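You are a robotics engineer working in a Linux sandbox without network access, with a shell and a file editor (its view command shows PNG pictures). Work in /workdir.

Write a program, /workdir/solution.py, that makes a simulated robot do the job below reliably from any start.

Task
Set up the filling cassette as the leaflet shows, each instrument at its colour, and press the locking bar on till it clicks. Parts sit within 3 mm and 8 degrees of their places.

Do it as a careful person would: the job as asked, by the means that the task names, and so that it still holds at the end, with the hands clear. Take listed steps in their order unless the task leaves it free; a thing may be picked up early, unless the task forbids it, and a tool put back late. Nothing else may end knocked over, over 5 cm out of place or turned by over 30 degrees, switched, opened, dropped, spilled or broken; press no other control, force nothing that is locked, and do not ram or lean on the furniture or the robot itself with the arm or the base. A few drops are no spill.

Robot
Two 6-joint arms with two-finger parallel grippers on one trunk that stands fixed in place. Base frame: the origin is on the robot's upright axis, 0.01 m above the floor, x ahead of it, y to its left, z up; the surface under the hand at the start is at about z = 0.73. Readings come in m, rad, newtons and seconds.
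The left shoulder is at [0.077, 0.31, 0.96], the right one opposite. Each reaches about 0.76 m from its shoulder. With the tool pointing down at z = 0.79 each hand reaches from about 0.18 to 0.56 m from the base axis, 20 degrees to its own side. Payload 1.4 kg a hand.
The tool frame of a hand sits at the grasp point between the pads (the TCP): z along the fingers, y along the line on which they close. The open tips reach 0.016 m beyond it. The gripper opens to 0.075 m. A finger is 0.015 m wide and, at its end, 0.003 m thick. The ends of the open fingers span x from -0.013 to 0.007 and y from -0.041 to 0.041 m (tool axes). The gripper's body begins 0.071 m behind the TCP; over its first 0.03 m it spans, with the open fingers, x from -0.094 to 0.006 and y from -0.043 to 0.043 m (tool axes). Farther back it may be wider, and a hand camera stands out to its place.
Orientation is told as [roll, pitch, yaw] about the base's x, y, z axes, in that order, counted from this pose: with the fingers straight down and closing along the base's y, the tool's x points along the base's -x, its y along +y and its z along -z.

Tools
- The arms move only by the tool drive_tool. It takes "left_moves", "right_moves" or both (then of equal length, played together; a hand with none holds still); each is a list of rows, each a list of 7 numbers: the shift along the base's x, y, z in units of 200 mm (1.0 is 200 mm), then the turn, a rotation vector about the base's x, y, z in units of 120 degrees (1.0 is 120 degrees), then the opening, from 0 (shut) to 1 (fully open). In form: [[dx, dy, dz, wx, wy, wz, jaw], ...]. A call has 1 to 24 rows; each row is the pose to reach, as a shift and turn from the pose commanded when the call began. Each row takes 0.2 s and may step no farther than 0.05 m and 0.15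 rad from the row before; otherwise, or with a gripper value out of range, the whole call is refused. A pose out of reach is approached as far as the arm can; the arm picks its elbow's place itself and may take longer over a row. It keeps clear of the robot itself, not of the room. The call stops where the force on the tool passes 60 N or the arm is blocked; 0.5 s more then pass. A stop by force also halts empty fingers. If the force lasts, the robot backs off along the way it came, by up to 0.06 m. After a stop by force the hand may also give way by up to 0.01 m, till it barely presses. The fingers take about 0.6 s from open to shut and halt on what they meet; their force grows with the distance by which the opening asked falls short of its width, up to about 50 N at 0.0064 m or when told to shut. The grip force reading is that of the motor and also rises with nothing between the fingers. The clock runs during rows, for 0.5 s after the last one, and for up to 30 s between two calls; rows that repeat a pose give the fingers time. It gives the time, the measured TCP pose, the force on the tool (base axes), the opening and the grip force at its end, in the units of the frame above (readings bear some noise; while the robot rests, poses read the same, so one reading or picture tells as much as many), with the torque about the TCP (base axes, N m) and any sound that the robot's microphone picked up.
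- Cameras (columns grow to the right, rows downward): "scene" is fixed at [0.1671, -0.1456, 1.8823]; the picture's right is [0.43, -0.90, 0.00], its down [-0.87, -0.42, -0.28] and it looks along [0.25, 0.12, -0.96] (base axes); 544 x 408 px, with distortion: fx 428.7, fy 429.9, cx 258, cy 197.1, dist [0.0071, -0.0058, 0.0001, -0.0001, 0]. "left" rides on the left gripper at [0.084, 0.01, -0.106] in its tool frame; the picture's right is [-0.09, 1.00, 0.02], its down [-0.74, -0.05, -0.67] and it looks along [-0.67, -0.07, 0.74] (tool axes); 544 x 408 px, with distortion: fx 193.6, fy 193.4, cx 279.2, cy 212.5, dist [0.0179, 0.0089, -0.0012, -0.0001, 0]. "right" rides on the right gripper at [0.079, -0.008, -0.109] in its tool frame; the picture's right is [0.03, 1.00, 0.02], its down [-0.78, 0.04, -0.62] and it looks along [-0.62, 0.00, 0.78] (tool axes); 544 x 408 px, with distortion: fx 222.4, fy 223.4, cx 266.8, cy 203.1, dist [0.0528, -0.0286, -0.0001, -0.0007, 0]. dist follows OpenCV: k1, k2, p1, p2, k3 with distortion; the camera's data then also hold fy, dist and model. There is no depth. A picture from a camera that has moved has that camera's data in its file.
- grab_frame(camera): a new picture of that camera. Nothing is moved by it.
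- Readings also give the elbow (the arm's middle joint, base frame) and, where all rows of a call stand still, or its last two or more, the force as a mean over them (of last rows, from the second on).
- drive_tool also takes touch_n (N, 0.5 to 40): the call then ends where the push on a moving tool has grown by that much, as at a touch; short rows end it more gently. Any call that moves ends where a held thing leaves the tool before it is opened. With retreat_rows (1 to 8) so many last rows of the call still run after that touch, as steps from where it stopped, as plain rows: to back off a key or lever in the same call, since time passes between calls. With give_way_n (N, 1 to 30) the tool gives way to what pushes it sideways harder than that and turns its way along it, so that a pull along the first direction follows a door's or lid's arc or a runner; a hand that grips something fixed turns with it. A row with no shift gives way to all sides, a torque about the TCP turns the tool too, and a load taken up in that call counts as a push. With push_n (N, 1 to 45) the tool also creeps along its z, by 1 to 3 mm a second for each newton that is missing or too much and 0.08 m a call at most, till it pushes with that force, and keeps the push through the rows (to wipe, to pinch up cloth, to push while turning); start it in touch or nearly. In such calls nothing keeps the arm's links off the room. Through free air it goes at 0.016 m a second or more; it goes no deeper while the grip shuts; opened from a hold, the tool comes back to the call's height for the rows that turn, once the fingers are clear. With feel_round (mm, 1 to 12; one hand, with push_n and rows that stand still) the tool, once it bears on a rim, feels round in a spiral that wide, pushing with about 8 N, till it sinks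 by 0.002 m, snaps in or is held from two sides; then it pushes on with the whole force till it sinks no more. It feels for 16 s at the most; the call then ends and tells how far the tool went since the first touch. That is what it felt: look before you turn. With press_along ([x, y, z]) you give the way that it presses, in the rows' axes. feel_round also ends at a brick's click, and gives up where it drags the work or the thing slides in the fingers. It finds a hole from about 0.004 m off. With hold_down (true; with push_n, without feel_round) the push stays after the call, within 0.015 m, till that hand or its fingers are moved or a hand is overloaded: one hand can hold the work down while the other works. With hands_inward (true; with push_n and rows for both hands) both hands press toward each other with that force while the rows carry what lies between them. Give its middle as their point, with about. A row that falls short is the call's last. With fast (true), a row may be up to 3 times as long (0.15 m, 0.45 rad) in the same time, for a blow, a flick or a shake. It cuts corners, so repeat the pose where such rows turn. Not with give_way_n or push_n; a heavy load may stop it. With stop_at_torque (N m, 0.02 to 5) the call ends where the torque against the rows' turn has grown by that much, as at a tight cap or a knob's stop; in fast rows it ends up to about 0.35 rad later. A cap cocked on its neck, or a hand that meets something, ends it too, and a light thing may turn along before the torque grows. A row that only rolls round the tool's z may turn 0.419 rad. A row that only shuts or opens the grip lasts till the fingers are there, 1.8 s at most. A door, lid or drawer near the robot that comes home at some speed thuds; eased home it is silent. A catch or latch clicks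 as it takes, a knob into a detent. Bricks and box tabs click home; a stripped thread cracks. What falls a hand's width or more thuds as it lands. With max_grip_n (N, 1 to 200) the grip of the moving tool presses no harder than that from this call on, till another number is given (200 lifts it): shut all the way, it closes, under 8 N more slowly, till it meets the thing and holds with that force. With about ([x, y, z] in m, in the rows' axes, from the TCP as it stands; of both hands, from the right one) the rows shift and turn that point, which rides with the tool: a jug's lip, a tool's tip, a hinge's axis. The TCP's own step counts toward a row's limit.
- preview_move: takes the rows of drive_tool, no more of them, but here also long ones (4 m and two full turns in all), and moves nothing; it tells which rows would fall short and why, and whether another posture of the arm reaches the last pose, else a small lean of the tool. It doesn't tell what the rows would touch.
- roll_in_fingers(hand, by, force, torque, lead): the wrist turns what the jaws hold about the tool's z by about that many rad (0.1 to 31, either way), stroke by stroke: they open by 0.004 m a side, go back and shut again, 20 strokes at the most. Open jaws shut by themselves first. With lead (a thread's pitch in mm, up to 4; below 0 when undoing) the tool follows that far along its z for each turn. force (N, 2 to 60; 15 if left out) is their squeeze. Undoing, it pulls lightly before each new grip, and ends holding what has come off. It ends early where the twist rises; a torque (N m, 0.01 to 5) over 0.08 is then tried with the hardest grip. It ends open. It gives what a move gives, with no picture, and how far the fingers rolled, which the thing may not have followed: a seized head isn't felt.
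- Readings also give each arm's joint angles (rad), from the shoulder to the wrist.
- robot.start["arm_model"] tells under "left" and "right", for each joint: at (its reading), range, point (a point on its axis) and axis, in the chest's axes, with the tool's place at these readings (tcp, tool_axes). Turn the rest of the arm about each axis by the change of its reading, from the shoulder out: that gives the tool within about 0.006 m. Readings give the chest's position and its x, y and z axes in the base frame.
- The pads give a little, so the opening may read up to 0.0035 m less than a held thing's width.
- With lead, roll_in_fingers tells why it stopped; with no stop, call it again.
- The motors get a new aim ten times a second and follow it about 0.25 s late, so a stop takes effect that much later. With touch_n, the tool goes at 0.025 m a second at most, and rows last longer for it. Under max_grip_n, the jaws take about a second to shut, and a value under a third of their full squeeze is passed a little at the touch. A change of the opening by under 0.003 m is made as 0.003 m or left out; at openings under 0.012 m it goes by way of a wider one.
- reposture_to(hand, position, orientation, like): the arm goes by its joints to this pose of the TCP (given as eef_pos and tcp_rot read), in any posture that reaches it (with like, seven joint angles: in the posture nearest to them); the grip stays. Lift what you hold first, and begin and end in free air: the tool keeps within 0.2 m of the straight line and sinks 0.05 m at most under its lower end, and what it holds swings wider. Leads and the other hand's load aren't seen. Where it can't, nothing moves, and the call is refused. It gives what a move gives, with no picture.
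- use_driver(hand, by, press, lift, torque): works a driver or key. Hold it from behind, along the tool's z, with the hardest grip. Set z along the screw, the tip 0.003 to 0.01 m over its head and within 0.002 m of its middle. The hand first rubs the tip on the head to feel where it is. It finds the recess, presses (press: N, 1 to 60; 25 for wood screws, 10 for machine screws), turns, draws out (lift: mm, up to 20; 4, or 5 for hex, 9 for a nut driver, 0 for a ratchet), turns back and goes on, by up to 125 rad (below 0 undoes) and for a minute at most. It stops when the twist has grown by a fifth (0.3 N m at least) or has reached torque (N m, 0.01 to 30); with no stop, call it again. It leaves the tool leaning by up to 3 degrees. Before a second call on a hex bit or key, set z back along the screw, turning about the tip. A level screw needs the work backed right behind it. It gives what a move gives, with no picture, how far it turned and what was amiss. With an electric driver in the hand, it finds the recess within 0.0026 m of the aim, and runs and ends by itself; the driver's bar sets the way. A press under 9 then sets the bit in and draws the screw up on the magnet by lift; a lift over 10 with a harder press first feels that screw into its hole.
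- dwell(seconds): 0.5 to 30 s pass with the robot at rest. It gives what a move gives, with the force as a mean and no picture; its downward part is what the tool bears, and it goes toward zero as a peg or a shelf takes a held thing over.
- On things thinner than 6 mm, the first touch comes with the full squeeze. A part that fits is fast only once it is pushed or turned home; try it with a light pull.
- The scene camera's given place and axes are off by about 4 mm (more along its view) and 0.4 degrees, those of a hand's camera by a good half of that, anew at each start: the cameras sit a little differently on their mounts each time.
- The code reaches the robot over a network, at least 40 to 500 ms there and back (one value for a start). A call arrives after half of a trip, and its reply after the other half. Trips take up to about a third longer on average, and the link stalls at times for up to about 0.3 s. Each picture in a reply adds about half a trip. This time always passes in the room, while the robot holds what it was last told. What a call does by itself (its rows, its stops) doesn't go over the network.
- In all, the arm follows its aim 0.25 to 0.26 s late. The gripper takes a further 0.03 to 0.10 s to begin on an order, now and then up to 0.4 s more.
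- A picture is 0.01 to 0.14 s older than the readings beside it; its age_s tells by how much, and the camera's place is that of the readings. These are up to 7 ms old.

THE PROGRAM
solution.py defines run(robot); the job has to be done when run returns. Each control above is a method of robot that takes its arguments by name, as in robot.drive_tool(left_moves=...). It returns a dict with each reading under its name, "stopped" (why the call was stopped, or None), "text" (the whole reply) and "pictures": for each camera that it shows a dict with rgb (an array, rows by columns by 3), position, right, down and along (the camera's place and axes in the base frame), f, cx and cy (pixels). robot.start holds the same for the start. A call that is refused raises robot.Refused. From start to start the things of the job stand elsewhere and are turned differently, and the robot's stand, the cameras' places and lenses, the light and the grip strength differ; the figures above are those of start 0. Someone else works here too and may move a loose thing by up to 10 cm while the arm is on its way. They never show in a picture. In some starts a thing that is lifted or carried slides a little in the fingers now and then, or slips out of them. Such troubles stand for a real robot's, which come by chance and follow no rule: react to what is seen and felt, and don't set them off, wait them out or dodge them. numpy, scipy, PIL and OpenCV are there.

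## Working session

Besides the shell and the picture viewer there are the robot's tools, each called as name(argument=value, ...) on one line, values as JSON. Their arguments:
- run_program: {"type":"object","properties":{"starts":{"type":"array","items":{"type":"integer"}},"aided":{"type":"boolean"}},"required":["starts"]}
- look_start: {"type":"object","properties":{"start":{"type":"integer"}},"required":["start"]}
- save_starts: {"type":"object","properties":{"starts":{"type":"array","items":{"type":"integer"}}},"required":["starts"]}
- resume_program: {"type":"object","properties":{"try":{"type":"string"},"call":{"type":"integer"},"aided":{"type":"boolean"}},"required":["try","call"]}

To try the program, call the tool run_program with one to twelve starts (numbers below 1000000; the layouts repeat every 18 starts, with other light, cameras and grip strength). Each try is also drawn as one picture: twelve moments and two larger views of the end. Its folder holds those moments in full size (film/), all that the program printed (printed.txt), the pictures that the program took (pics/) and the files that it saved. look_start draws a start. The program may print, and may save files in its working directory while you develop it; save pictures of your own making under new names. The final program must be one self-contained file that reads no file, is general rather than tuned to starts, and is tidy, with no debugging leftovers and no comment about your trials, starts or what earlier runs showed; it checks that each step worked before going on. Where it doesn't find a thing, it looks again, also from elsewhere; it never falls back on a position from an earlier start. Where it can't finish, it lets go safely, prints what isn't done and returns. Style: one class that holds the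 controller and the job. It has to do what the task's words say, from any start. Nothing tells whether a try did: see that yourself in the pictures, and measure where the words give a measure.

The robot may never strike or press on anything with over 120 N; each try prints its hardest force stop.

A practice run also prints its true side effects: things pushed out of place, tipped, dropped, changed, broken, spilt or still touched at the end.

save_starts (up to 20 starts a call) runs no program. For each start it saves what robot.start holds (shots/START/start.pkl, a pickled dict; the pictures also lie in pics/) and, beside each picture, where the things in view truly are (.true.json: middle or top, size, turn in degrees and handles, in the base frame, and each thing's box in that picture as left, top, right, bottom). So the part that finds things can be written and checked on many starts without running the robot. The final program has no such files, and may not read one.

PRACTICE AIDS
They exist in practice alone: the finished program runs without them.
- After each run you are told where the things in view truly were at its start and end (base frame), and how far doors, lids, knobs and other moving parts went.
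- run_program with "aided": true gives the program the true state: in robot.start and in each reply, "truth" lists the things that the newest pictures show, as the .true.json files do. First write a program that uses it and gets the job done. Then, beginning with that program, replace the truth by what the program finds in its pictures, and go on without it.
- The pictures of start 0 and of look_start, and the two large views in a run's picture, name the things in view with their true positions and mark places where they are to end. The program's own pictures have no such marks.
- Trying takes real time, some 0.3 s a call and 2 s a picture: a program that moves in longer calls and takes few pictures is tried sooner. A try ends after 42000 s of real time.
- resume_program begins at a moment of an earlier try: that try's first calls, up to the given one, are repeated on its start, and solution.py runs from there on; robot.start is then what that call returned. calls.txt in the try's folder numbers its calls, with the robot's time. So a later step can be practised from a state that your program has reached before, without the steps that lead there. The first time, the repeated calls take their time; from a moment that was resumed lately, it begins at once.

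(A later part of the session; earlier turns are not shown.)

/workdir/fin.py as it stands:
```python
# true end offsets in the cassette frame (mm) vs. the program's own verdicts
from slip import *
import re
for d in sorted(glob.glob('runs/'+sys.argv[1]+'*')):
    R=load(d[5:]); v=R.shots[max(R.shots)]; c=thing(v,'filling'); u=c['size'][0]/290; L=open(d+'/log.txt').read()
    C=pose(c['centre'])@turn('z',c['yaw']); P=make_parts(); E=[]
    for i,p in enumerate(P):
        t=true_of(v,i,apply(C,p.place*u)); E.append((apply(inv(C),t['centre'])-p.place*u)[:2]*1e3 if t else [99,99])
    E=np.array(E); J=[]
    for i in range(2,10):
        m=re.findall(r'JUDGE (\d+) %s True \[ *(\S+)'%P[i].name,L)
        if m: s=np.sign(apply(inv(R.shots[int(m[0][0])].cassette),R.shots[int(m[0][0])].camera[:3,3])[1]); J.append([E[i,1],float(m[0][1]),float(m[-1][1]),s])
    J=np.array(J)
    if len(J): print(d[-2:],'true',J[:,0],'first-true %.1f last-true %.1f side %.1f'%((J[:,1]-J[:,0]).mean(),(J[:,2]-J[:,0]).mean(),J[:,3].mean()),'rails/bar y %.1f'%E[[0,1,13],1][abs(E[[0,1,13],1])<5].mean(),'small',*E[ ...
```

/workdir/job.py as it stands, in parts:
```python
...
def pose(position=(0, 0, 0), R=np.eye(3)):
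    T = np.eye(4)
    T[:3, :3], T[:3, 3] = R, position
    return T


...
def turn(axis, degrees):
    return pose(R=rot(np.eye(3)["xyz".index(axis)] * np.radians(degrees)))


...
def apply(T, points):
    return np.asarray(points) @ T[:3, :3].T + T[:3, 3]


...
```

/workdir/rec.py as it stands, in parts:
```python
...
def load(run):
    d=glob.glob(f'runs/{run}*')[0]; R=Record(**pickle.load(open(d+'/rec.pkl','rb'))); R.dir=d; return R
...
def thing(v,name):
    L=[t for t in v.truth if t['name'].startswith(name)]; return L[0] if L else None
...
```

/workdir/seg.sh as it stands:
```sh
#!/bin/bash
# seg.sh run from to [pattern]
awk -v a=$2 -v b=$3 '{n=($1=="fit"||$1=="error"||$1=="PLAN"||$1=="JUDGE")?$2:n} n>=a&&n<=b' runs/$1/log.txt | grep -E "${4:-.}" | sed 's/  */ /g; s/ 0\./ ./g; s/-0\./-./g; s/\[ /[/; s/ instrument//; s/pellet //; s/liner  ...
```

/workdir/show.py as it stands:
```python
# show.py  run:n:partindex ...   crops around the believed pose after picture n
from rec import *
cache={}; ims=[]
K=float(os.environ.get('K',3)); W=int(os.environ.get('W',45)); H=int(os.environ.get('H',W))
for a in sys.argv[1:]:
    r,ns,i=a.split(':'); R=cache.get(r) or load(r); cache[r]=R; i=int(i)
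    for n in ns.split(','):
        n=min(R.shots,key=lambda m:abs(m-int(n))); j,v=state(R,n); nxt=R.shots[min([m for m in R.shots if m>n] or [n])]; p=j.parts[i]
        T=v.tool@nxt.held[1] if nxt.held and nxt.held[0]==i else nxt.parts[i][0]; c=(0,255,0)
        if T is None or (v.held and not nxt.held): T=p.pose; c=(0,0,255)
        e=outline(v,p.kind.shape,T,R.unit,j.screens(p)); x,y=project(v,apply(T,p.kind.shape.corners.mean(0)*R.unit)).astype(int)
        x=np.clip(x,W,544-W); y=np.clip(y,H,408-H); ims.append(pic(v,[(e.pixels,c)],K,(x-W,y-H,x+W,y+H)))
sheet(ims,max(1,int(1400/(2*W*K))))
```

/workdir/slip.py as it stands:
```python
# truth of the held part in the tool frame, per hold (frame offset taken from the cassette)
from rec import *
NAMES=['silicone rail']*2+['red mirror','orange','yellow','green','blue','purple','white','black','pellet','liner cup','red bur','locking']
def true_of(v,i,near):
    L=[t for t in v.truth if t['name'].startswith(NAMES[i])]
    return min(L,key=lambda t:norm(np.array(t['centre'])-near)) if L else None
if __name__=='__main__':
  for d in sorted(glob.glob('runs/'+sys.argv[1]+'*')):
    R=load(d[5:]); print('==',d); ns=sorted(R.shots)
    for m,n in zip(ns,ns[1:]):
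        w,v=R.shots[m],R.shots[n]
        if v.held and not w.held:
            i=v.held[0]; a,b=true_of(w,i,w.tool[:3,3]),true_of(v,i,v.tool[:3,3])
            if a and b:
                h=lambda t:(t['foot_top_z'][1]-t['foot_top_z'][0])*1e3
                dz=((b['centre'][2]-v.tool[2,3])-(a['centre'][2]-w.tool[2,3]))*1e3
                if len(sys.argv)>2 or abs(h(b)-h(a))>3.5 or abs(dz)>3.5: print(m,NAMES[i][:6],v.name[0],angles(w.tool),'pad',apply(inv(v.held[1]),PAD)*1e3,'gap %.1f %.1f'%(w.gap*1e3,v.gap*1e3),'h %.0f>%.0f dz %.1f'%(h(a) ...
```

run_program(starts=[38,39,40,41,42,43,44,45,46,47,48,49], aided=true)

```text
start 38: the program ran to its end; ended at 812 s after 492 calls; force stops 0; side effects: none; picture: runs/016_start38/film.png
truly, at the start (base frame, m): filling cassette middle [0.469, 0.002, 0.753], turned -81.0 degrees; silicone rail middle [0.466, -0.325, 0.752], turned 108.0 degrees; silicone rail middle [0.507, -0.329, 0.752], turned 116.0 degrees; red mirror middle [0.457, 0.268, 0.756], turned -103.0 degrees; orange explorer middle [0.475, 0.347, 0.756], turned -103.0 degrees; yellow pocket probe middle [0.446, 0.216, 0.756], turned -103.0 degrees; green excavator middle [0.487, 0.399, 0.756], turned -103.0 degrees; blue plugger middle [0.469, 0.32, 0.756], turned -103.0 degrees; purple burnisher middle [0.452, 0.242, 0.756], turned -103.0 degrees; white liner applicator middle [0.481, 0.372, 0.756], turned -103.0 degrees; black composite paddle middle [0.463, 0.293, 0.756], turned -103.0 degrees; red bur stand middle [0.563, -0.217, 0.761], turned -148.0 degrees; liner cup middle [0.566, -0.284, 0.756], turned 128.0 degrees; pellet holder middle [0.605, -0.368, 0.759], turned -99.0 degrees; locking bar middle [0.535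, -0.305, 0.752], turned 111.0 degrees; cream fittings tray middle [0.52, -0.311, 0.742], turned -69.0 degrees
truly, at the end (base frame, m): filling cassette middle [0.469, 0.002, 0.753], turned -81.0 degrees; silicone rail middle [0.429, 0.018, 0.752], turned 100.0 degrees; silicone rail middle [0.502, 0.031, 0.752], turned 99.0 degrees; red mirror middle [0.451, 0.107, 0.756], turned -81.0 degrees; orange explorer middle [0.455, 0.084, 0.756], turned -81.0 degrees; yellow pocket probe middle [0.459, 0.06, 0.756], turned -81.0 degrees; green excavator middle [0.463, 0.037, 0.756], turned -81.0 degrees; blue plugger middle [0.467, 0.013, 0.756], turned -81.0 degrees; purple burnisher middle [0.47, -0.011, 0.756], turned -81.0 degrees; white liner applicator middle [0.475, -0.034, 0.756], turned -81.0 degrees; black composite paddle middle [0.479, -0.058, 0.756], turned -80.0 degrees; red bur stand middle [0.537, -0.096, 0.76], turned -81.0 degrees; liner cup middle [0.484, -0.105, 0.755], turned -150.0 degrees; pellet holder middle [0.432, -0.114, 0.759], turned -20.0 degrees; locking bar middle [0.465, 0.024, 0.771], turned 99.0 degrees; cream fittings tray middle [0.52, -0.311, 0.742], turned -69.0 degrees
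The cassette is set up, and the locking bar has clicked.
real 868 s, 492 calls, 167 pictures, not seated: []

start 39: the program ran to its end; ended at 722 s after 460 calls; force stops 0; side effects: none; picture: runs/016_start39/film.png
truly, at the start (base frame, m): filling cassette middle [0.394, -0.124, 0.752], turned -91.0 degrees; silicone rail middle [0.289, -0.443, 0.75], turned 96.0 degrees; silicone rail middle [0.339, -0.434, 0.75], turned 101.0 degrees; red mirror middle [0.373, 0.153, 0.755], turned -84.0 degrees; orange explorer middle [0.363, 0.245, 0.755], turned -84.0 degrees; yellow pocket probe middle [0.38, 0.094, 0.755], turned -84.0 degrees; green excavator middle [0.357, 0.305, 0.755], turned -84.0 degrees; blue plugger middle [0.367, 0.215, 0.755], turned -84.0 degrees; purple burnisher middle [0.377, 0.124, 0.755], turned -84.0 degrees; white liner applicator middle [0.36, 0.275, 0.755], turned -84.0 degrees; black composite paddle middle [0.37, 0.184, 0.755], turned -84.0 degrees; red bur stand middle [0.438, -0.378, 0.76], turned 85.0 degrees; liner cup middle [0.429, -0.441, 0.754], turned 169.0 degrees; pellet holder middle [0.423, -0.504, 0.758], turned -104.0 degrees; locking bar middle [0.385, -0.449, 0.75], turned 92.0 degrees; cream fittings tray middle [0.371, -0.445, 0.739], turned -86.0 degrees
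truly, at the end (base frame, m): filling cassette middle [0.394, -0.124, 0.752], turned -91.0 degrees; silicone rail middle [0.436, -0.1, 0.75], turned 89.0 degrees; silicone rail middle [0.352, -0.098, 0.75], turned 89.0 degrees; red mirror middle [0.396, -0.003, 0.755], turned -91.0 degrees; orange explorer middle [0.394, -0.03, 0.755], turned -91.0 degrees; yellow pocket probe middle [0.395, -0.058, 0.755], turned -92.0 degrees; green excavator middle [0.394, -0.085, 0.755], turned -91.0 degrees; blue plugger middle [0.393, -0.112, 0.755], turned -91.0 degrees; purple burnisher middle [0.393, -0.14, 0.755], turned -92.0 degrees; white liner applicator middle [0.392, -0.168, 0.755], turned -91.0 degrees; black composite paddle middle [0.393, -0.195, 0.755], turned -91.0 degrees; red bur stand middle [0.449, -0.248, 0.76], turned -91.0 degrees; liner cup middle [0.388, -0.246, 0.754], turned -120.0 degrees; pellet holder middle [0.329, -0.246, 0.758], turned -31.0 degrees; locking bar middle [0.394, -0.099, 0.772], turned 89.0 degrees; cream fittings tray middle [0.371, -0.445, 0.739], turned -86.0 degrees
The cassette is set up, and the locking bar has clicked.
real 780 s, 460 calls, 160 pictures, not seated: []

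start 40: the program ran to its end; ended at 839 s after 616 calls; force stops 0; side effects: none; picture: runs/016_start40/film.png
truly, at the start (base frame, m): filling cassette middle [0.505, -0.052, 0.76], turned -94.0 degrees; silicone rail middle [0.497, -0.378, 0.759], turned 106.0 degrees; silicone rail middle [0.534, -0.392, 0.759], turned -76.0 degrees; red mirror middle [0.51, 0.2, 0.763], turned -98.0 degrees; orange explorer middle [0.522, 0.283, 0.763], turned -98.0 degrees; yellow pocket probe middle [0.503, 0.145, 0.763], turned -98.0 degrees; green excavator middle [0.529, 0.338, 0.763], turned -98.0 degrees; blue plugger middle [0.518, 0.255, 0.763], turned -98.0 degrees; purple burnisher middle [0.514, 0.227, 0.763], turned 82.0 degrees; white liner applicator middle [0.525, 0.31, 0.763], turned -98.0 degrees; black composite paddle middle [0.506, 0.173, 0.763], turned 82.0 degrees; red bur stand middle [0.589, -0.282, 0.768], turned 37.0 degrees; liner cup middle [0.612, -0.35, 0.763], turned -16.0 degrees; pellet holder middle [0.661, -0.398, 0.766], turned -108.0 degrees; locking bar middle [0.574, -0.369, 0.759], turned 109.0 degrees; cream fittings tray middle [0.563, -0.367, 0.749], turned -73.0 degrees
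truly, at the end (base frame, m): filling cassette middle [0.505, -0.052, 0.76], turned -94.0 degrees; silicone rail middle [0.468, -0.026, 0.759], turned 86.0 degrees; silicone rail middle [0.546, -0.031, 0.759], turned -94.0 degrees; red mirror middle [0.512, 0.058, 0.763], turned -93.0 degrees; orange explorer middle [0.511, 0.034, 0.763], turned -94.0 degrees; yellow pocket probe middle [0.51, 0.008, 0.763], turned -94.0 degrees; green excavator middle [0.507, -0.016, 0.763], turned -94.0 degrees; blue plugger middle [0.505, -0.041, 0.763], turned -94.0 degrees; purple burnisher middle [0.505, -0.066, 0.763], turned 87.0 degrees; white liner applicator middle [0.502, -0.091, 0.763], turned -93.0 degrees; black composite paddle middle [0.501, -0.116, 0.763], turned 86.0 degrees; red bur stand middle [0.551, -0.168, 0.767], turned 86.0 degrees; liner cup middle [0.495, -0.164, 0.763], turned 56.0 degrees; pellet holder middle [0.441, -0.161, 0.766], turned -51.0 degrees; locking bar middle [0.507, -0.029, 0.779], turned 86.0 degrees; cream fittings tray middle [0.563, -0.367, 0.749], turned -73.0 degrees
The cassette is set up, and the locking bar has clicked.
real 970 s, 616 calls, 209 pictures, not seated: []

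start 41: the program ran to its end; ended at 641 s after 425 calls; force stops 0; side effects: none; picture: runs/016_start41/film.png
truly, at the start (base frame, m): filling cassette middle [0.414, 0.006, 0.761], turned -87.0 degrees; silicone rail middle [0.347, -0.31, 0.759], turned 95.0 degrees; silicone rail middle [0.394, -0.318, 0.759], turned -80.0 degrees; red mirror middle [0.45, 0.264, 0.765], turned -89.0 degrees; orange explorer middle [0.448, 0.354, 0.765], turned -89.0 degrees; yellow pocket probe middle [0.452, 0.204, 0.765], turned -89.0 degrees; green excavator middle [0.447, 0.413, 0.765], turned -89.0 degrees; blue plugger middle [0.451, 0.234, 0.765], turned -89.0 degrees; purple burnisher middle [0.449, 0.324, 0.765], turned -89.0 degrees; white liner applicator middle [0.448, 0.383, 0.765], turned -89.0 degrees; black composite paddle middle [0.45, 0.293, 0.765], turned -89.0 degrees; red bur stand middle [0.513, -0.244, 0.769], turned -58.0 degrees; liner cup middle [0.516, -0.322, 0.763], turned 93.0 degrees; pellet holder middle [0.534, -0.367, 0.767], turned 61.0 degrees; locking bar middle [0.465, -0.305, 0.757], turned 92.0 degrees; cream fittings tray middle [0.445, -0.309, 0.748], turned -84.0 degrees
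truly, at the end (base frame, m): filling cassette middle [0.414, 0.006, 0.761], turned -87.0 degrees; silicone rail middle [0.371, 0.029, 0.759], turned 93.0 degrees; silicone rail middle [0.454, 0.034, 0.759], turned -87.0 degrees; red mirror middle [0.406, 0.126, 0.764], turned -87.0 degrees; orange explorer middle [0.409, 0.099, 0.764], turned -87.0 degrees; yellow pocket probe middle [0.411, 0.072, 0.764], turned -87.0 degrees; green excavator middle [0.412, 0.044, 0.764], turned -87.0 degrees; blue plugger middle [0.414, 0.019, 0.764], turned -87.0 degrees; purple burnisher middle [0.414, -0.008, 0.764], turned -87.0 degrees; white liner applicator middle [0.416, -0.036, 0.764], turned -87.0 degrees; black composite paddle middle [0.418, -0.063, 0.764], turned -87.0 degrees; red bur stand middle [0.477, -0.112, 0.769], turned 93.0 degrees; liner cup middle [0.417, -0.114, 0.764], turned 155.0 degrees; pellet holder middle [0.359, -0.118, 0.767], turned 123.0 degrees; locking bar middle [0.412, 0.031, 0.781], turned 93.0 degrees; cream fittings tray middle [0.445, -0.309, 0.748], turned -84.0 degrees
The cassette is set up, and the locking bar has clicked.
real 703 s, 425 calls, 148 pictures, not seated: []

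start 42: the program ran to its end; ended at 690 s after 483 calls; force stops 0; side effects: none; picture: runs/016_start42/film.png
truly, at the start (base frame, m): filling cassette middle [0.527, -0.026, 0.761], turned -83.0 degrees; silicone rail middle [0.463, -0.393, 0.759], turned 100.0 degrees; silicone rail middle [0.494, -0.381, 0.759], turned 98.0 degrees; red mirror middle [0.5, 0.244, 0.764], turned -92.0 degrees; orange explorer middle [0.504, 0.335, 0.764], turned -92.0 degrees; yellow pocket probe middle [0.498, 0.184, 0.764], turned -92.0 degrees; green excavator middle [0.506, 0.395, 0.764], turned -92.0 degrees; blue plugger middle [0.503, 0.305, 0.764], turned -92.0 degrees; purple burnisher middle [0.505, 0.364, 0.764], turned 88.0 degrees; white liner applicator middle [0.499, 0.214, 0.764], turned 88.0 degrees; black composite paddle middle [0.501, 0.274, 0.764], turned -92.0 degrees; red bur stand middle [0.582, -0.289, 0.768], turned 151.0 degrees; liner cup middle [0.591, -0.36, 0.763], turned -59.0 degrees; pellet holder middle [0.616, -0.434, 0.767], turned 88.0 degrees; locking bar middle [0.54, -0.352, 0.759], turned 103.0 degrees; cream fittings tray middle [0.525, -0.366, 0.748], turned -73.0 degrees
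truly, at the end (base frame, m): filling cassette middle [0.443, -0.027, 0.761], turned -83.0 degrees; silicone rail middle [0.399, -0.007, 0.759], turned 97.0 degrees; silicone rail middle [0.482, 0.003, 0.759], turned 97.0 degrees; red mirror middle [0.429, 0.092, 0.764], turned -83.0 degrees; orange explorer middle [0.432, 0.066, 0.764], turned -83.0 degrees; yellow pocket probe middle [0.436, 0.039, 0.764], turned -83.0 degrees; green excavator middle [0.439, 0.012, 0.764], turned -83.0 degrees; blue plugger middle [0.441, -0.015, 0.764], turned -83.0 degrees; purple burnisher middle [0.444, -0.043, 0.764], turned 97.0 degrees; white liner applicator middle [0.447, -0.069, 0.764], turned 97.0 degrees; black composite paddle middle [0.451, -0.096, 0.764], turned -83.0 degrees; red bur stand middle [0.514, -0.141, 0.768], turned -83.0 degrees; liner cup middle [0.455, -0.148, 0.763], turned 7.0 degrees; pellet holder middle [0.396, -0.155, 0.767], turned 154.0 degrees; locking bar middle [0.44, -0.002, 0.78], turned 97.0 degrees; cream fittings tray middle [0.525, -0.366, 0.748], turned -73.0 degrees
The cassette is set up, and the locking bar has clicked.
real 786 s, 483 calls, 166 pictures, not seated: []

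start 43: the program ran to its end; ended at 705 s after 386 calls; force stops 0; side effects: none; picture: runs/016_start43/film.png
truly, at the start (base frame, m): filling cassette middle [0.358, 0.003, 0.761], turned -87.0 degrees; silicone rail middle [0.311, -0.283, 0.759], turned 91.0 degrees; silicone rail middle [0.355, -0.279, 0.759], turned 87.0 degrees; red mirror middle [0.393, 0.281, 0.764], turned -85.0 degrees; orange explorer middle [0.396, 0.253, 0.764], turned -85.0 degrees; yellow pocket probe middle [0.398, 0.225, 0.764], turned -85.0 degrees; green excavator middle [0.381, 0.421, 0.764], turned -85.0 degrees; blue plugger middle [0.388, 0.338, 0.764], turned -85.0 degrees; purple burnisher middle [0.386, 0.366, 0.764], turned -85.0 degrees; white liner applicator middle [0.383, 0.393, 0.764], turned -85.0 degrees; black composite paddle middle [0.391, 0.309, 0.764], turned -85.0 degrees; red bur stand middle [0.456, -0.222, 0.768], turned 116.0 degrees; liner cup middle [0.442, -0.269, 0.763], turned 9.0 degrees; pellet holder middle [0.446, -0.388, 0.767], turned -39.0 degrees; locking bar middle [0.382, -0.286, 0.759], turned -94.0 degrees; cream fittings tray middle [0.385, -0.3, 0.749], turned -91.0 degrees
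truly, at the end (base frame, m): filling cassette middle [0.358, 0.003, 0.761], turned -87.0 degrees; silicone rail middle [0.396, 0.028, 0.76], turned 93.0 degrees; silicone rail middle [0.318, 0.024, 0.76], turned 93.0 degrees; red mirror middle [0.352, 0.114, 0.764], turned -87.0 degrees; orange explorer middle [0.354, 0.088, 0.764], turned -87.0 degrees; yellow pocket probe middle [0.355, 0.063, 0.764], turned -87.0 degrees; green excavator middle [0.356, 0.038, 0.764], turned -87.0 degrees; blue plugger middle [0.357, 0.012, 0.764], turned -87.0 degrees; purple burnisher middle [0.358, -0.013, 0.764], turned -87.0 degrees; white liner applicator middle [0.359, -0.037, 0.764], turned -87.0 degrees; black composite paddle middle [0.361, -0.063, 0.764], turned -87.0 degrees; red bur stand middle [0.418, -0.109, 0.768], turned -87.0 degrees; liner cup middle [0.361, -0.112, 0.764], turned 53.0 degrees; pellet holder middle [0.306, -0.114, 0.767], turned 37.0 degrees; locking bar middle [0.357, 0.026, 0.78], turned -87.0 degrees; cream fittings tray middle [0.385, -0.3, 0.749], turned -91.0 degrees
The cassette is set up, and the locking bar has clicked.
real 739 s, 386 calls, 137 pictures, not seated: []

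start 44: the program ran to its end; ended at 706 s after 441 calls; force stops 0; side effects: none; picture: runs/016_start44/film.png
truly, at the start (base frame, m): filling cassette middle [0.441, -0.083, 0.749], turned -84.0 degrees; silicone rail middle [0.374, -0.419, 0.747], turned -94.0 degrees; silicone rail middle [0.437, -0.398, 0.747], turned 82.0 degrees; red mirror middle [0.397, 0.192, 0.753], turned -79.0 degrees; orange explorer middle [0.38, 0.281, 0.753], turned -79.0 degrees; yellow pocket probe middle [0.41, 0.131, 0.753], turned -79.0 degrees; green excavator middle [0.368, 0.342, 0.753], turned -79.0 degrees; blue plugger middle [0.386, 0.251, 0.753], turned -79.0 degrees; purple burnisher middle [0.404, 0.162, 0.753], turned -79.0 degrees; white liner applicator middle [0.374, 0.311, 0.753], turned -79.0 degrees; black composite paddle middle [0.392, 0.221, 0.753], turned -79.0 degrees; red bur stand middle [0.53, -0.35, 0.757], turned 116.0 degrees; liner cup middle [0.519, -0.409, 0.751], turned -52.0 degrees; pellet holder middle [0.531, -0.476, 0.755], turned -56.0 degrees; locking bar middle [0.471, -0.411, 0.747], turned 84.0 degrees; grey drying tray middle [0.389, 0.236, 0.744], turned -79.0 degrees
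truly, at the end (base frame, m): filling cassette middle [0.441, -0.083, 0.749], turned -84.0 degrees; silicone rail middle [0.48, -0.053, 0.748], turned -84.0 degrees; silicone rail middle [0.396, -0.062, 0.748], turned 96.0 degrees; red mirror middle [0.427, 0.038, 0.753], turned -84.0 degrees; orange explorer middle [0.431, 0.01, 0.753], turned -84.0 degrees; yellow pocket probe middle [0.434, -0.017, 0.753], turned -84.0 degrees; green excavator middle [0.436, -0.044, 0.753], turned -84.0 degrees; blue plugger middle [0.438, -0.072, 0.753], turned -84.0 degrees; purple burnisher middle [0.441, -0.098, 0.753], turned -84.0 degrees; white liner applicator middle [0.446, -0.126, 0.753], turned -84.0 degrees; black composite paddle middle [0.448, -0.154, 0.753], turned -84.0 degrees; red bur stand middle [0.512, -0.2, 0.757], turned -84.0 degrees; liner cup middle [0.451, -0.206, 0.752], turned 28.0 degrees; pellet holder middle [0.392, -0.212, 0.756], turned 9.0 degrees; locking bar middle [0.438, -0.058, 0.769], turned 96.0 degrees; cream fittings tray middle [0.454, -0.409, 0.736], turned -96.0 degrees
The cassette is set up, and the locking bar has clicked.
real 755 s, 441 calls, 150 pictures, not seated: []

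start 45: the program ran to its end; ended at 846 s after 534 calls; force stops 0; side effects: none; picture: runs/016_start45/film.png
truly, at the start (base frame, m): filling cassette middle [0.494, -0.132, 0.753], turned -95.0 degrees; silicone rail middle [0.435, -0.427, 0.752], turned 90.0 degrees; silicone rail middle [0.49, -0.421, 0.752], turned 87.0 degrees; red mirror middle [0.498, 0.126, 0.756], turned -87.0 degrees; orange explorer middle [0.492, 0.266, 0.756], turned -87.0 degrees; yellow pocket probe middle [0.502, 0.07, 0.756], turned -87.0 degrees; green excavator middle [0.495, 0.21, 0.756], turned -87.0 degrees; blue plugger middle [0.496, 0.182, 0.756], turned -87.0 degrees; purple burnisher middle [0.5, 0.098, 0.756], turned -87.0 degrees; white liner applicator middle [0.493, 0.237, 0.756], turned -87.0 degrees; black composite paddle middle [0.498, 0.153, 0.756], turned -87.0 degrees; red bur stand middle [0.594, -0.361, 0.761], turned 99.0 degrees; liner cup middle [0.596, -0.449, 0.756], turned 13.0 degrees; pellet holder middle [0.57, -0.399, 0.759], turned 164.0 degrees; locking bar middle [0.523, -0.413, 0.752], turned -95.0 degrees; grey drying tray middle [0.497, 0.167, 0.749], turned -87.0 degrees
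truly, at the end (base frame, m): filling cassette middle [0.494, -0.132, 0.753], turned -95.0 degrees; silicone rail middle [0.535, -0.113, 0.752], turned 85.0 degrees; silicone rail middle [0.458, -0.105, 0.752], turned 85.0 degrees; red mirror middle [0.504, -0.022, 0.756], turned -96.0 degrees; orange explorer middle [0.501, -0.047, 0.756], turned -96.0 degrees; yellow pocket probe middle [0.499, -0.072, 0.756], turned -96.0 degrees; green excavator middle [0.497, -0.097, 0.756], turned -96.0 degrees; blue plugger middle [0.495, -0.122, 0.756], turned -96.0 degrees; purple burnisher middle [0.492, -0.147, 0.756], turned -96.0 degrees; white liner applicator middle [0.49, -0.172, 0.756], turned -95.0 degrees; black composite paddle middle [0.489, -0.196, 0.756], turned -95.0 degrees; red bur stand middle [0.537, -0.25, 0.76], turned -96.0 degrees; liner cup middle [0.481, -0.244, 0.755], turned 81.0 degrees; pellet holder middle [0.426, -0.239, 0.759], turned -127.0 degrees; locking bar middle [0.496, -0.109, 0.772], turned -95.0 degrees; cream fittings tray middle [0.516, -0.423, 0.742], turned -93.0 degrees
The cassette is set up, and the locking bar has clicked.
real 913 s, 534 calls, 178 pictures, not seated: []

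start 46: the program ran to its end; ended at 843 s after 540 calls; force stops 0; side effects: none; picture: runs/016_start46/film.png
truly, at the start (base frame, m): filling cassette middle [0.506, -0.07, 0.756], turned 155.0 degrees; silicone rail middle [0.428, -0.379, 0.754], turned 80.0 degrees; silicone rail middle [0.468, -0.395, 0.754], turned 83.0 degrees; red mirror middle [0.517, 0.193, 0.759], turned -87.0 degrees; orange explorer middle [0.512, 0.28, 0.759], turned -87.0 degrees; yellow pocket probe middle [0.521, 0.135, 0.759], turned -87.0 degrees; green excavator middle [0.509, 0.338, 0.759], turned -87.0 degrees; blue plugger middle [0.514, 0.251, 0.759], turned -87.0 degrees; purple burnisher middle [0.519, 0.165, 0.759], turned -87.0 degrees; white liner applicator middle [0.511, 0.308, 0.759], turned -87.0 degrees; black composite paddle middle [0.516, 0.221, 0.759], turned -87.0 degrees; red bur stand middle [0.571, -0.355, 0.763], turned -131.0 degrees; liner cup middle [0.569, -0.42, 0.758], turned 60.0 degrees; pellet holder middle [0.563, -0.521, 0.762], turned 31.0 degrees; locking bar middle [0.511, -0.407, 0.754], turned 87.0 degrees; cream fittings tray middle [0.496, -0.406, 0.744], turned -93.0 degrees
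truly, at the end (base frame, m): filling cassette middle [0.506, -0.07, 0.756], turned 155.0 degrees; silicone rail middle [0.545, -0.044, 0.754], turned 155.0 degrees; silicone rail middle [0.511, -0.117, 0.754], turned 155.0 degrees; red mirror middle [0.61, -0.118, 0.759], turned 155.0 degrees; orange explorer middle [0.586, -0.109, 0.759], turned 155.0 degrees; yellow pocket probe middle [0.563, -0.097, 0.759], turned -25.0 degrees; green excavator middle [0.54, -0.086, 0.759], turned 155.0 degrees; blue plugger middle [0.516, -0.074, 0.759], turned 155.0 degrees; purple burnisher middle [0.493, -0.063, 0.759], turned 155.0 degrees; white liner applicator middle [0.468, -0.053, 0.759], turned 155.0 degrees; black composite paddle middle [0.445, -0.042, 0.759], turned 155.0 degrees; red bur stand middle [0.378, -0.07, 0.763], turned 155.0 degrees; liner cup middle [0.402, -0.019, 0.758], turned 92.0 degrees; pellet holder middle [0.426, 0.034, 0.762], turned 80.0 degrees; locking bar middle [0.528, -0.08, 0.775], turned 155.0 degrees; cream fittings tray middle [0.496, -0.406, 0.744], turned -93.0 degrees
The cassette is set up, and the locking bar has clicked.
real 924 s, 540 calls, 176 pictures, not seated: []

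start 47: the program ran to its end; ended at 789 s after 454 calls; force stops 0; side effects: none; picture: runs/016_start47/film.png
truly, at the start (base frame, m): filling cassette middle [0.479, -0.121, 0.749], turned 178.0 degrees; silicone rail middle [0.424, -0.468, 0.748], turned 92.0 degrees; silicone rail middle [0.478, -0.438, 0.748], turned 90.0 degrees; red mirror middle [0.495, 0.144, 0.752], turned -76.0 degrees; orange explorer middle [0.475, 0.226, 0.752], turned -76.0 degrees; yellow pocket probe middle [0.51, 0.09, 0.752], turned -76.0 degrees; green excavator middle [0.462, 0.28, 0.752], turned -76.0 degrees; blue plugger middle [0.482, 0.199, 0.752], turned -76.0 degrees; purple burnisher middle [0.503, 0.117, 0.752], turned -76.0 degrees; white liner applicator middle [0.469, 0.252, 0.752], turned -76.0 degrees; black composite paddle middle [0.489, 0.171, 0.752], turned -76.0 degrees; red bur stand middle [0.556, -0.377, 0.757], turned -91.0 degrees; liner cup middle [0.572, -0.449, 0.752], turned 16.0 degrees; pellet holder middle [0.552, -0.531, 0.755], turned 173.0 degrees; locking bar middle [0.51, -0.464, 0.748], turned 89.0 degrees; cream fittings tray middle [0.498, -0.454, 0.738], turned -94.0 degrees
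truly, at the end (base frame, m): filling cassette middle [0.479, -0.12, 0.749], turned 177.0 degrees; silicone rail middle [0.504, -0.083, 0.748], turned 177.0 degrees; silicone rail middle [0.5, -0.16, 0.748], turned 177.0 degrees; red mirror middle [0.59, -0.125, 0.752], turned 177.0 degrees; orange explorer middle [0.565, -0.125, 0.752], turned 177.0 degrees; yellow pocket probe middle [0.54, -0.124, 0.752], turned -3.0 degrees; green excavator middle [0.515, -0.122, 0.752], turned 177.0 degrees; blue plugger middle [0.49, -0.121, 0.752], turned 177.0 degrees; purple burnisher middle [0.465, -0.119, 0.752], turned 177.0 degrees; white liner applicator middle [0.44, -0.119, 0.752], turned 177.0 degrees; black composite paddle middle [0.415, -0.116, 0.752], turned 177.0 degrees; red bur stand middle [0.364, -0.167, 0.756], turned -2.0 degrees; liner cup middle [0.367, -0.112, 0.752], turned 57.0 degrees; pellet holder middle [0.37, -0.057, 0.755], turned -132.0 degrees; locking bar middle [0.503, -0.121, 0.768], turned 177.0 degrees; cream fittings tray middle [0.498, -0.454, 0.738], turned -94.0 degrees
The cassette is set up, and the locking bar has clicked.
real 805 s, 454 calls, 149 pictures, not seated: []

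start 48: the program ran to its end; ended at 1189 s after 722 calls; force stops 0; side effects: none; picture: runs/016_start48/film.png
truly, at the start (base frame, m): filling cassette middle [0.524, -0.045, 0.758], turned 11.0 degrees; silicone rail middle [0.473, -0.393, 0.757], turned -81.0 degrees; silicone rail middle [0.524, -0.37, 0.757], turned 84.0 degrees; red mirror middle [0.511, 0.163, 0.761], turned -95.0 degrees; orange explorer middle [0.518, 0.244, 0.761], turned -95.0 degrees; yellow pocket probe middle [0.507, 0.11, 0.761], turned -95.0 degrees; green excavator middle [0.522, 0.296, 0.761], turned -95.0 degrees; blue plugger middle [0.516, 0.217, 0.761], turned -95.0 degrees; purple burnisher middle [0.509, 0.137, 0.761], turned -95.0 degrees; white liner applicator middle [0.52, 0.27, 0.761], turned -95.0 degrees; black composite paddle middle [0.514, 0.19, 0.761], turned -95.0 degrees; red bur stand middle [0.613, -0.296, 0.765], turned -54.0 degrees; liner cup middle [0.62, -0.412, 0.761], turned -109.0 degrees; pellet holder middle [0.593, -0.477, 0.764], turned -145.0 degrees; locking bar middle [0.56, -0.371, 0.757], turned 87.0 degrees; cream fittings tray middle [0.546, -0.383, 0.747], turned -93.0 degrees
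truly, at the end (base frame, m): filling cassette middle [0.525, -0.044, 0.758], turned 11.0 degrees; silicone rail middle [0.51, -0.085, 0.756], turned 11.0 degrees; silicone rail middle [0.496, -0.012, 0.756], turned 11.0 degrees; red mirror middle [0.42, -0.065, 0.761], turned 11.0 degrees; orange explorer middle [0.444, -0.059, 0.761], turned -169.0 degrees; yellow pocket probe middle [0.468, -0.055, 0.761], turned -169.0 degrees; green excavator middle [0.491, -0.05, 0.761], turned -169.0 degrees; blue plugger middle [0.515, -0.045, 0.761], turned -169.0 degrees; purple burnisher middle [0.538, -0.041, 0.761], turned -169.0 degrees; white liner applicator middle [0.561, -0.037, 0.761], turned -169.0 degrees; black composite paddle middle [0.585, -0.032, 0.761], turned -169.0 degrees; red bur stand middle [0.621, 0.026, 0.765], turned 11.0 degrees; liner cup middle [0.632, -0.026, 0.76], turned -42.0 degrees; pellet holder middle [0.641, -0.078, 0.763], turned 144.0 degrees; locking bar middle [0.503, -0.049, 0.775], turned -169.0 degrees; cream fittings tray middle [0.546, -0.383, 0.747], turned -93.0 degrees
The cassette is set up, and the locking bar has clicked.
real 1370 s, 722 calls, 248 pictures, not seated: []

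start 49: the program ran to its end; ended at 725 s after 450 calls; force stops 0; side effects: none; picture: runs/016_start49/film.png
truly, at the start (base frame, m): filling cassette middle [0.456, -0.171, 0.75], turned -96.0 degrees; silicone rail middle [0.369, -0.463, 0.748], turned 81.0 degrees; silicone rail middle [0.42, -0.495, 0.748], turned 93.0 degrees; red mirror middle [0.459, 0.107, 0.753], turned -89.0 degrees; orange explorer middle [0.457, 0.195, 0.753], turned -89.0 degrees; yellow pocket probe middle [0.461, 0.049, 0.753], turned -89.0 degrees; green excavator middle [0.456, 0.253, 0.753], turned -89.0 degrees; blue plugger middle [0.458, 0.166, 0.753], turned -89.0 degrees; purple burnisher middle [0.46, 0.078, 0.753], turned -89.0 degrees; white liner applicator middle [0.456, 0.224, 0.753], turned -89.0 degrees; black composite paddle middle [0.459, 0.136, 0.753], turned -89.0 degrees; red bur stand middle [0.503, -0.401, 0.757], turned 92.0 degrees; liner cup middle [0.533, -0.474, 0.752], turned -78.0 degrees; pellet holder middle [0.51, -0.536, 0.756], turned -170.0 degrees; locking bar middle [0.469, -0.476, 0.748], turned 97.0 degrees; grey drying tray middle [0.458, 0.151, 0.745], turned -89.0 degrees
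truly, at the end (base frame, m): filling cassette middle [0.456, -0.171, 0.75], turned -96.0 degrees; silicone rail middle [0.418, -0.143, 0.748], turned 84.0 degrees; silicone rail middle [0.499, -0.151, 0.748], turned 84.0 degrees; red mirror middle [0.469, -0.055, 0.753], turned -96.0 degrees; orange explorer middle [0.467, -0.081, 0.753], turned -96.0 degrees; yellow pocket probe middle [0.464, -0.108, 0.753], turned -96.0 degrees; green excavator middle [0.461, -0.134, 0.753], turned -96.0 degrees; blue plugger middle [0.458, -0.159, 0.753], turned -96.0 degrees; purple burnisher middle [0.454, -0.186, 0.753], turned -96.0 degrees; white liner applicator middle [0.453, -0.212, 0.753], turned -96.0 degrees; black composite paddle middle [0.449, -0.238, 0.753], turned -96.0 degrees; red bur stand middle [0.499, -0.295, 0.757], turned -95.0 degrees; liner cup middle [0.441, -0.288, 0.752], turned -9.0 degrees; pellet holder middle [0.384, -0.282, 0.756], turned -99.0 degrees; locking bar middle [0.459, -0.147, 0.769], turned 84.0 degrees; cream fittings tray middle [0.442, -0.482, 0.738], turned -89.0 degrees
The cassette is set up, and the locking bar has clicked.
real 772 s, 450 calls, 150 pictures, not seated: []
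```

```bash
cd /workdir; python3 fin.py 016 | cut -c1-170; grep -E "SETBACK|STOPPED|SLID" runs/016*/log.txt | sed 's/runs.016_start//; s/.log.txt//' | cut -c1-100
```

```text
38 true [-1.4 -1.  -0.8 -0.5 -0.3 -1.   0.3  0.5] first-true 0.3 last-true 0.5 side -1.0 rails/bar y -0.1 small [0.3 1. ] [-0.5  0.9] [-1.1  0.8]
39 true [-0.1 -1.6 -0.2 -0.7 -1.2 -0.7 -1.2  0.2] first-true 1.1 last-true 0.7 side -1.0 rails/bar y -0.4 small [0.1 0.2] [-1.  -0.7] [-0.  -0.7]
40 true [-0.7 -0.   0.8 -0.5 -0.8  1.  -0.3  0.5] first-true -0.4 last-true -0.2 side -1.0 rails/bar y 0.4 small [0.6 1.5] [-0.1  0.7] [-0.1  1.1]
41 true [-1.7 -0.1  0.5 -0.   0.7 -0.7 -0.2  0.4] first-true 0.4 last-true 0.4 side -1.0 rails/bar y -0.3 small [0.3 0.4] [-0.6 -0.2] [0.5 0. ]
42 true [ 0.6  0.4  1.1  0.8 -0.5 -1.  -1.1 -0.5] first-true -0.2 last-true -0.2 side -1.0 rails/bar y 0.4 small [-0.5  0.2] [-0.3  0.3] [-0.  -0.7]
43 true [-0.2  0.5  0.1 -0.2 -0.5 -0.8 -1.1 -0.5] first-true 0.2 last-true 0.3 side -1.0 rails/bar y 0.2 small [-0.1  0.5] [ 0.8 -0.1] [0.8 0.4]
44 true [-1.3 -0.2 -0.1 -0.9 -1.8 -1.6  0.5 -0.5] first-true 0.7 last-true 0.8 side -1.0 rails/bar y -0.3 small [-0.3  1.1] [-0.1  0.3] [0.3 0.3]
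45 true [ 0.4 -0.4 -0.2 -0.1  0.1 -0.7 -0.5  0.6] first-true -0.2 last-true 0.0 side -1.0 rails/bar y 0.3 small [-0.8 -0.3] [-0.7 -0.3] [ 0.4 -0.2]
46 true [-0.4  1.5  0.4  0.1 -0.6 -0.9  0.7  0.4] first-true 0.2 last-true 0.1 side 1.0 rails/bar y 0.1 small [-0.1 -0.7] [-0.8  0.7] [-0.6 -0.7]
47 true [-0.8  0.5  0.8  0.1  0.4 -0.3  1.  -0.6] first-true 0.3 last-true 0.6 side 1.0 rails/bar y 0.1 small [-0.4  0.5] [-0.3  0.8] [-0.2  0. ]
48 true [-0.6  0.7  0.1  0.6  0.9  0.5  0.   0.3] first-true -0.2 last-true -0.1 side 0.8 rails/bar y -0.4 small [-0.7 -0.1] [0.3 0. ] [-0.5 -0.4]
49 true [ 0.8  1.5  1.4  1.1  0.7 -0.4  1.3  0. ] first-true -0.5 last-true -0.2 side -1.0 rails/bar y 0.1 small [-0.3  0.6] [-0.3  0.3] [0.6 0.2]
38:SETBACK 215 the purple instrument is not where it was
38:SETBACK 223 the purple instrument is not where it was
38:SETBACK 406 the bur stand is not in the fingers
39:   SLID 395
40:SETBACK 98 the rail does not go in
40:   SLID 406
40:   SLID 498
40:SETBACK 556 the bur stand is not in the fingers
41:   SLID 117
41:   SLID 413
41:   SLID 413
42:   SLID 123
43:SETBACK 293 the liner cup is not where it was
44:   SLID 176
44:   SLID 400
45:  STOPPED 104 stopped in row 5 (left hand): the held thing left the tool; the commanded pose is n
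45:SETBACK 104 stopped in row 5 (left hand): the held thing left the tool; the commanded pose is now
45:   SLID 359
45:   SLID 451
45:SETBACK 467 the bur stand is not where it was
46:SETBACK 454 the liner cup does not go in
46:  STOPPED 458 stopped in row 3 (right hand): the force on the tool changed by as much as was aske
47:   SLID 377
47:   SLID 384
47:   SLID 387
48:   SLID 318
48:  STOPPED 335 stopped in row 5 (right hand): the held thing left the tool; the commanded pose is 
48:SETBACK 335 stopped in row 5 (right hand): the held thing left the tool; the commanded pose is no
48:   SLID 372
48:SETBACK 414 the pellet holder does not go in
48:   SLID 486
48:   SLID 510
48:   SLID 518
48:   SLID 525
48:SETBACK 530 the liner cup does not go in
48:   SLID 562
48:SETBACK 649 the bur stand does not go in
49:   SLID 382
```

```bash
cd /workdir && ./seg.sh 016_start38 398 412 | head -24; echo; ./seg.sh 016_start40 548 560 | head -20; echo; ./seg.sh 016_start46 395 470 'PLAN|down|SETB|error' | head -50
```

```text
 fit 411 bur stand [4.5 2.1 3.6 -.1 -1.1 -31.2] sh 1.00 e .77 t .74 f .89 
 fit 411 bur stand [4.8 2.3 3.2 31.9 11. -7.9] sh 1.00 e .80 t .74 f .89 
 fit 411 bur stand [2. 5.8 -9. 761. -1371.4 -28.7] sh 1.00 e .69 t .74 f .90 
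 fit 411 bur stand [1. 6. -8.2 784.1 -1340.7 -35. ] sh 1.00 e .72 t .72 f .89 
 fit 411 bur stand [6.7 6. 1.4 . 1. -22.2] sh 1.00 e .39 t .31 f .68 
 fit 411 bur stand [7.9 6.3 -1.7 4.9 115.6 -10.4] sh 1.00 e .42 t .32 f .70 
 fit 411 bur stand [-18.2 -5.5 -8.8 -763.9 1373. -23.9] sh 1.00 e .72 t .76 f .89 
 fit 411 bur stand [-18.8 -5.3 -8.2 -757.4 1377.3 18.7] sh 1.00 e .76 t .73 f .89 
 fit 411 bur stand [7.2 6.4 1.1 -.5 1.2 -11.5] sh 1.00 e .38 t .31 f .68 
 fit 411 bur stand [1.8 7.7 7.4 2.4 74.8 12.4] sh 1.00 e .40 t .33 f .69 
 fit 411 bur stand [-9.3 1.7 -1.2 .3 -.9 9.5] sh 1.00 e .35 t .18 f .68 
 fit 411 bur stand [-8.5 8.6 1.5 463.6 -61.1 139.7] sh 1.00 e .37 t .32 f .81 
 fit 411 bur stand [4.2 2.9 -4.6 .1 -. -67.2] sh 1.00 e .36 t .17 f .66 
 fit 411 bur stand [3.9 .8 -6.5 9.1 -373.9 77.1] sh 1.00 e .29 t .15 f .82 
 fit 411 bur stand [-9.3 2.2 -1.4 .2 -1.5 18.2] sh 1.00 e .34 t .20 f .69 
 fit 411 bur stand [-9.3 10.4 7.1 446.7 -33.4 152.8] sh 1.00 e .40 t .31 f .79 
 fit 411 bur stand [3.2 2.2 -5.4 .3 .6 -75.5] sh 1.00 e .40 t .17 f .66 
 fit 411 bur stand [2.1 1.4 .8 20.5 -407.5 90.9] sh 1.00 e .33 t .14 f .82 
 found 411 bur stand [557. -240.4 743.9] [ . -. 1.]
PLAN 411 bur stand right yaw 28 pitch 15 roll -0 > yaw 96 pitch 15 roll 0 cost .7 [. . 17.] 

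 fit 548 cup [-.9 .2 . -. . -.5] sh .82 e .70 t .34 f .81 
 fit 548 cup [-.6 -. -.8 -8. 6. -.4] sh .80 e .72 t .34 f .82 
 JUDGE 548 cup True [-.1 -.9 -. ] .70
PLAN 548 bur stand right yaw -51 pitch 20 roll -0 > yaw 87 pitch 20 roll 0 cost 1.2 [. . 22.5] 
 fit 550 bur stand [-1.1 -6.3 1.3 -1.1 -.1 -26.8] sh 1.00 e .39 t .28 f .48 
 fit 550 bur stand [-3. -4.7 4.7 -1.2 -.9 -27. ] sh .98 e .35 t .30 f .47 
 fit 550 bur stand [-3.1 -4.5 5.5 -16.2 -25.4 -28.8] sh .98 e .39 t .31 f .47 
 fit 552 bur stand [.2 -1.2 .1 -1.3 -.2 -5.1] sh 1.00 e .38 t .28 f .49 
 fit 552 bur stand [-1.6 .3 3.1 .2 -. -11.9] sh .97 e .39 t .30 f .48 
 fit 552 bur stand [.1 -1.4 .3 -25.2 -1.8 -10.6] sh .99 e .41 t .28 f .49 
 at grasp [-.7 .1 -1. .6 -3.2 .4]
 gap -20.1 20.7
SETBACK 556 the bur stand is not in the fingers
 clear [-.9 .7 -1.9 -1.1 1.6 3.3]
 search bur stand [576.9 -284. ]

PLAN 396 cup right yaw -15 pitch 15 roll -0 > yaw 4 pitch 15 roll 0 cost .2 [-. . 18.5] 
 error 413 [-1.3 -1.9 24.1 8. 4.5 -. ]
 error 417 [.3 -.7 11.1 1.7 -6.6 . ]
 error 419 [1.8 -.9 8.9 -5.1 -10.5 -. ]
 down 2.1 8.8 [-5.8, -4.1, 14.7]
 error 421 [1.2 -.9 9.8 -6.6 -5.8 -. ]
 error 424 [.2 .5 10.7 .3 3.9 -. ]
 error 426 [.1 .6 9.1 .3 -2.4 . ]
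 down .6 9.1 [-.8, .8, 16.0]
 error 428 [-1. .5 10.5 1. 5.6 -. ]
 error 430 [.6 .5 9. -3.7 -5.2 -. ]
 down .8 9.0 [-.7, .4, 15.9]
 error 432 [.4 .4 10.6 -1.6 -1.9 -. ]
 error 434 [.7 -.7 11.5 -2. 1.8 . ]
 error 436 [. -.8 8.9 -6.2 -9.4 -. ]
 down .8 8.9 [-4.8, -3.7, 11.6]
 error 438 [.1 -.9 11.2 -3.1 1. . ]
 error 440 [-3.1 -.2 10. -.4 4.1 . ]
 error 442 [-2.6 1.4 10.3 -. 1.3 . ]
 error 444 [-1.3 1.4 8.9 -5.8 -3.6 -. ]
 down 2.0 8.9 [-7.0, -4.8, 16.1]
 error 446 [.6 1.4 10.3 -.4 .2 . ]
 error 449 [3.3 -.4 12.4 -4.1 -6.2 -. ]
 error 451 [2.1 -1.2 11.8 2.7 .2 -. ]
 error 453 [1. -1.4 8.9 -1.2 -4.3 -. ]
 down 1.7 8.9 [1.0, .9, 15.0]
SETBACK 454 the cup does not go in
PLAN 463 cup right yaw -30 pitch 15 roll -0 > yaw 4 pitch 15 roll -0 cost .3 [-. . 18.5] 
```

```bash
cd /workdir && ./seg.sh 016_start38 385 407 | head -14; K=3 W=58 H=50 python3 show.py 016_start38:396,402:12 016_start40:550,552:12 016_start46:413,419,426,462:11; python3 - <<'E'
from slip import *
R=load('016_start46')
for n in (395,413,419,426,453,462):
    v=R.shots[min(R.shots,key=lambda m:abs(m-n))]; c=thing(v,'filling'); C=pose(np.r_[c['centre'][:2],c['foot_top_z'][0]+6*R.unit])@turn('z',c['yaw'])
    for nm in ('pellet','liner cup'):
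        t=thing(v,nm); print(v.n,nm,t and (apply(inv(C),t['centre'])/R.unit,t['tilt']),end=' | ')
    print()
E
```

```text
 fit 385 cup [-. .1 .1 -5.2 .6 -.2] sh .42 e .66 t .05 f .84 
 fit 385 cup [-. .2 -.1 -9.6 1.3 -. ] sh .42 e .66 t .08 f .84 
 fit 385 cup [2.2 17.2 7.1 -9.8 .1 1.7] sh .57 e .42 t .01 f .49 NO
 cassette [.1 -.2 -.5 -.3 -.2 .4]
 error 385 [-1.1 .7 1.3 1.3 7.5 -. ]
 down 1.3 1.2 [1.1, .6, 6.7]
 clear [-.1 .4 -1.2 . 2.4 .5]
 cassette [1.5 -1.5 -.1 -8.1 .8 -2.2]
 fit 390 cup [-.3 .2 -. -. . -.4] sh .82 e .71 t .29 f .87 
 fit 390 cup [-.3 -.3 -.5 -18.2 16.1 -.3] sh .81 e .76 t .28 f .87 
 JUDGE 390 cup True [-.2 -.2 -. ] .71
PLAN 390 bur stand right yaw -57 pitch 15 roll -0 > yaw 96 pitch 15 roll 0 cost .6 [. -. 17.] 
 fit 392 bur stand [2.6 -8.9 -8.8 1.4 .6 -85.9] sh 1.00 e .47 t .32 f .54 
 fit 392 bur stand [2.6 -8.9 -8.7 1.3 .5 -84.5] sh 1.00 e .47 t .32 f .53 
396 pellet (array([117. , -60.7,  18.1]), 0) | 396 liner cup (array([-206. ,  292. ,   14.1]), 0) | 
413 pellet (array([117. , -60.7,  18.1]), 0) | 413 liner cup (array([113.2,  -2.6,  36.2]), 2) | 
419 pellet (array([117. , -60.7,  18.1]), 0) | 419 liner cup (array([112.7,  -6.2,  21.1]), 3) | 
426 pellet (array([117. , -60.7,  18.1]), 0) | 426 liner cup (array([114.5,  -5.4,  21.1]), 2) | 
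453 pellet (array([117. , -60.7,  18.1]), 0) | 453 liner cup (array([112.2,  -5.3,  21.1]), 2) | 
463 pellet (array([117. , -60.7,  18.1]), 0) | 463 liner cup (array([-210.5,  292.1,   14.1]), 0) | 
```

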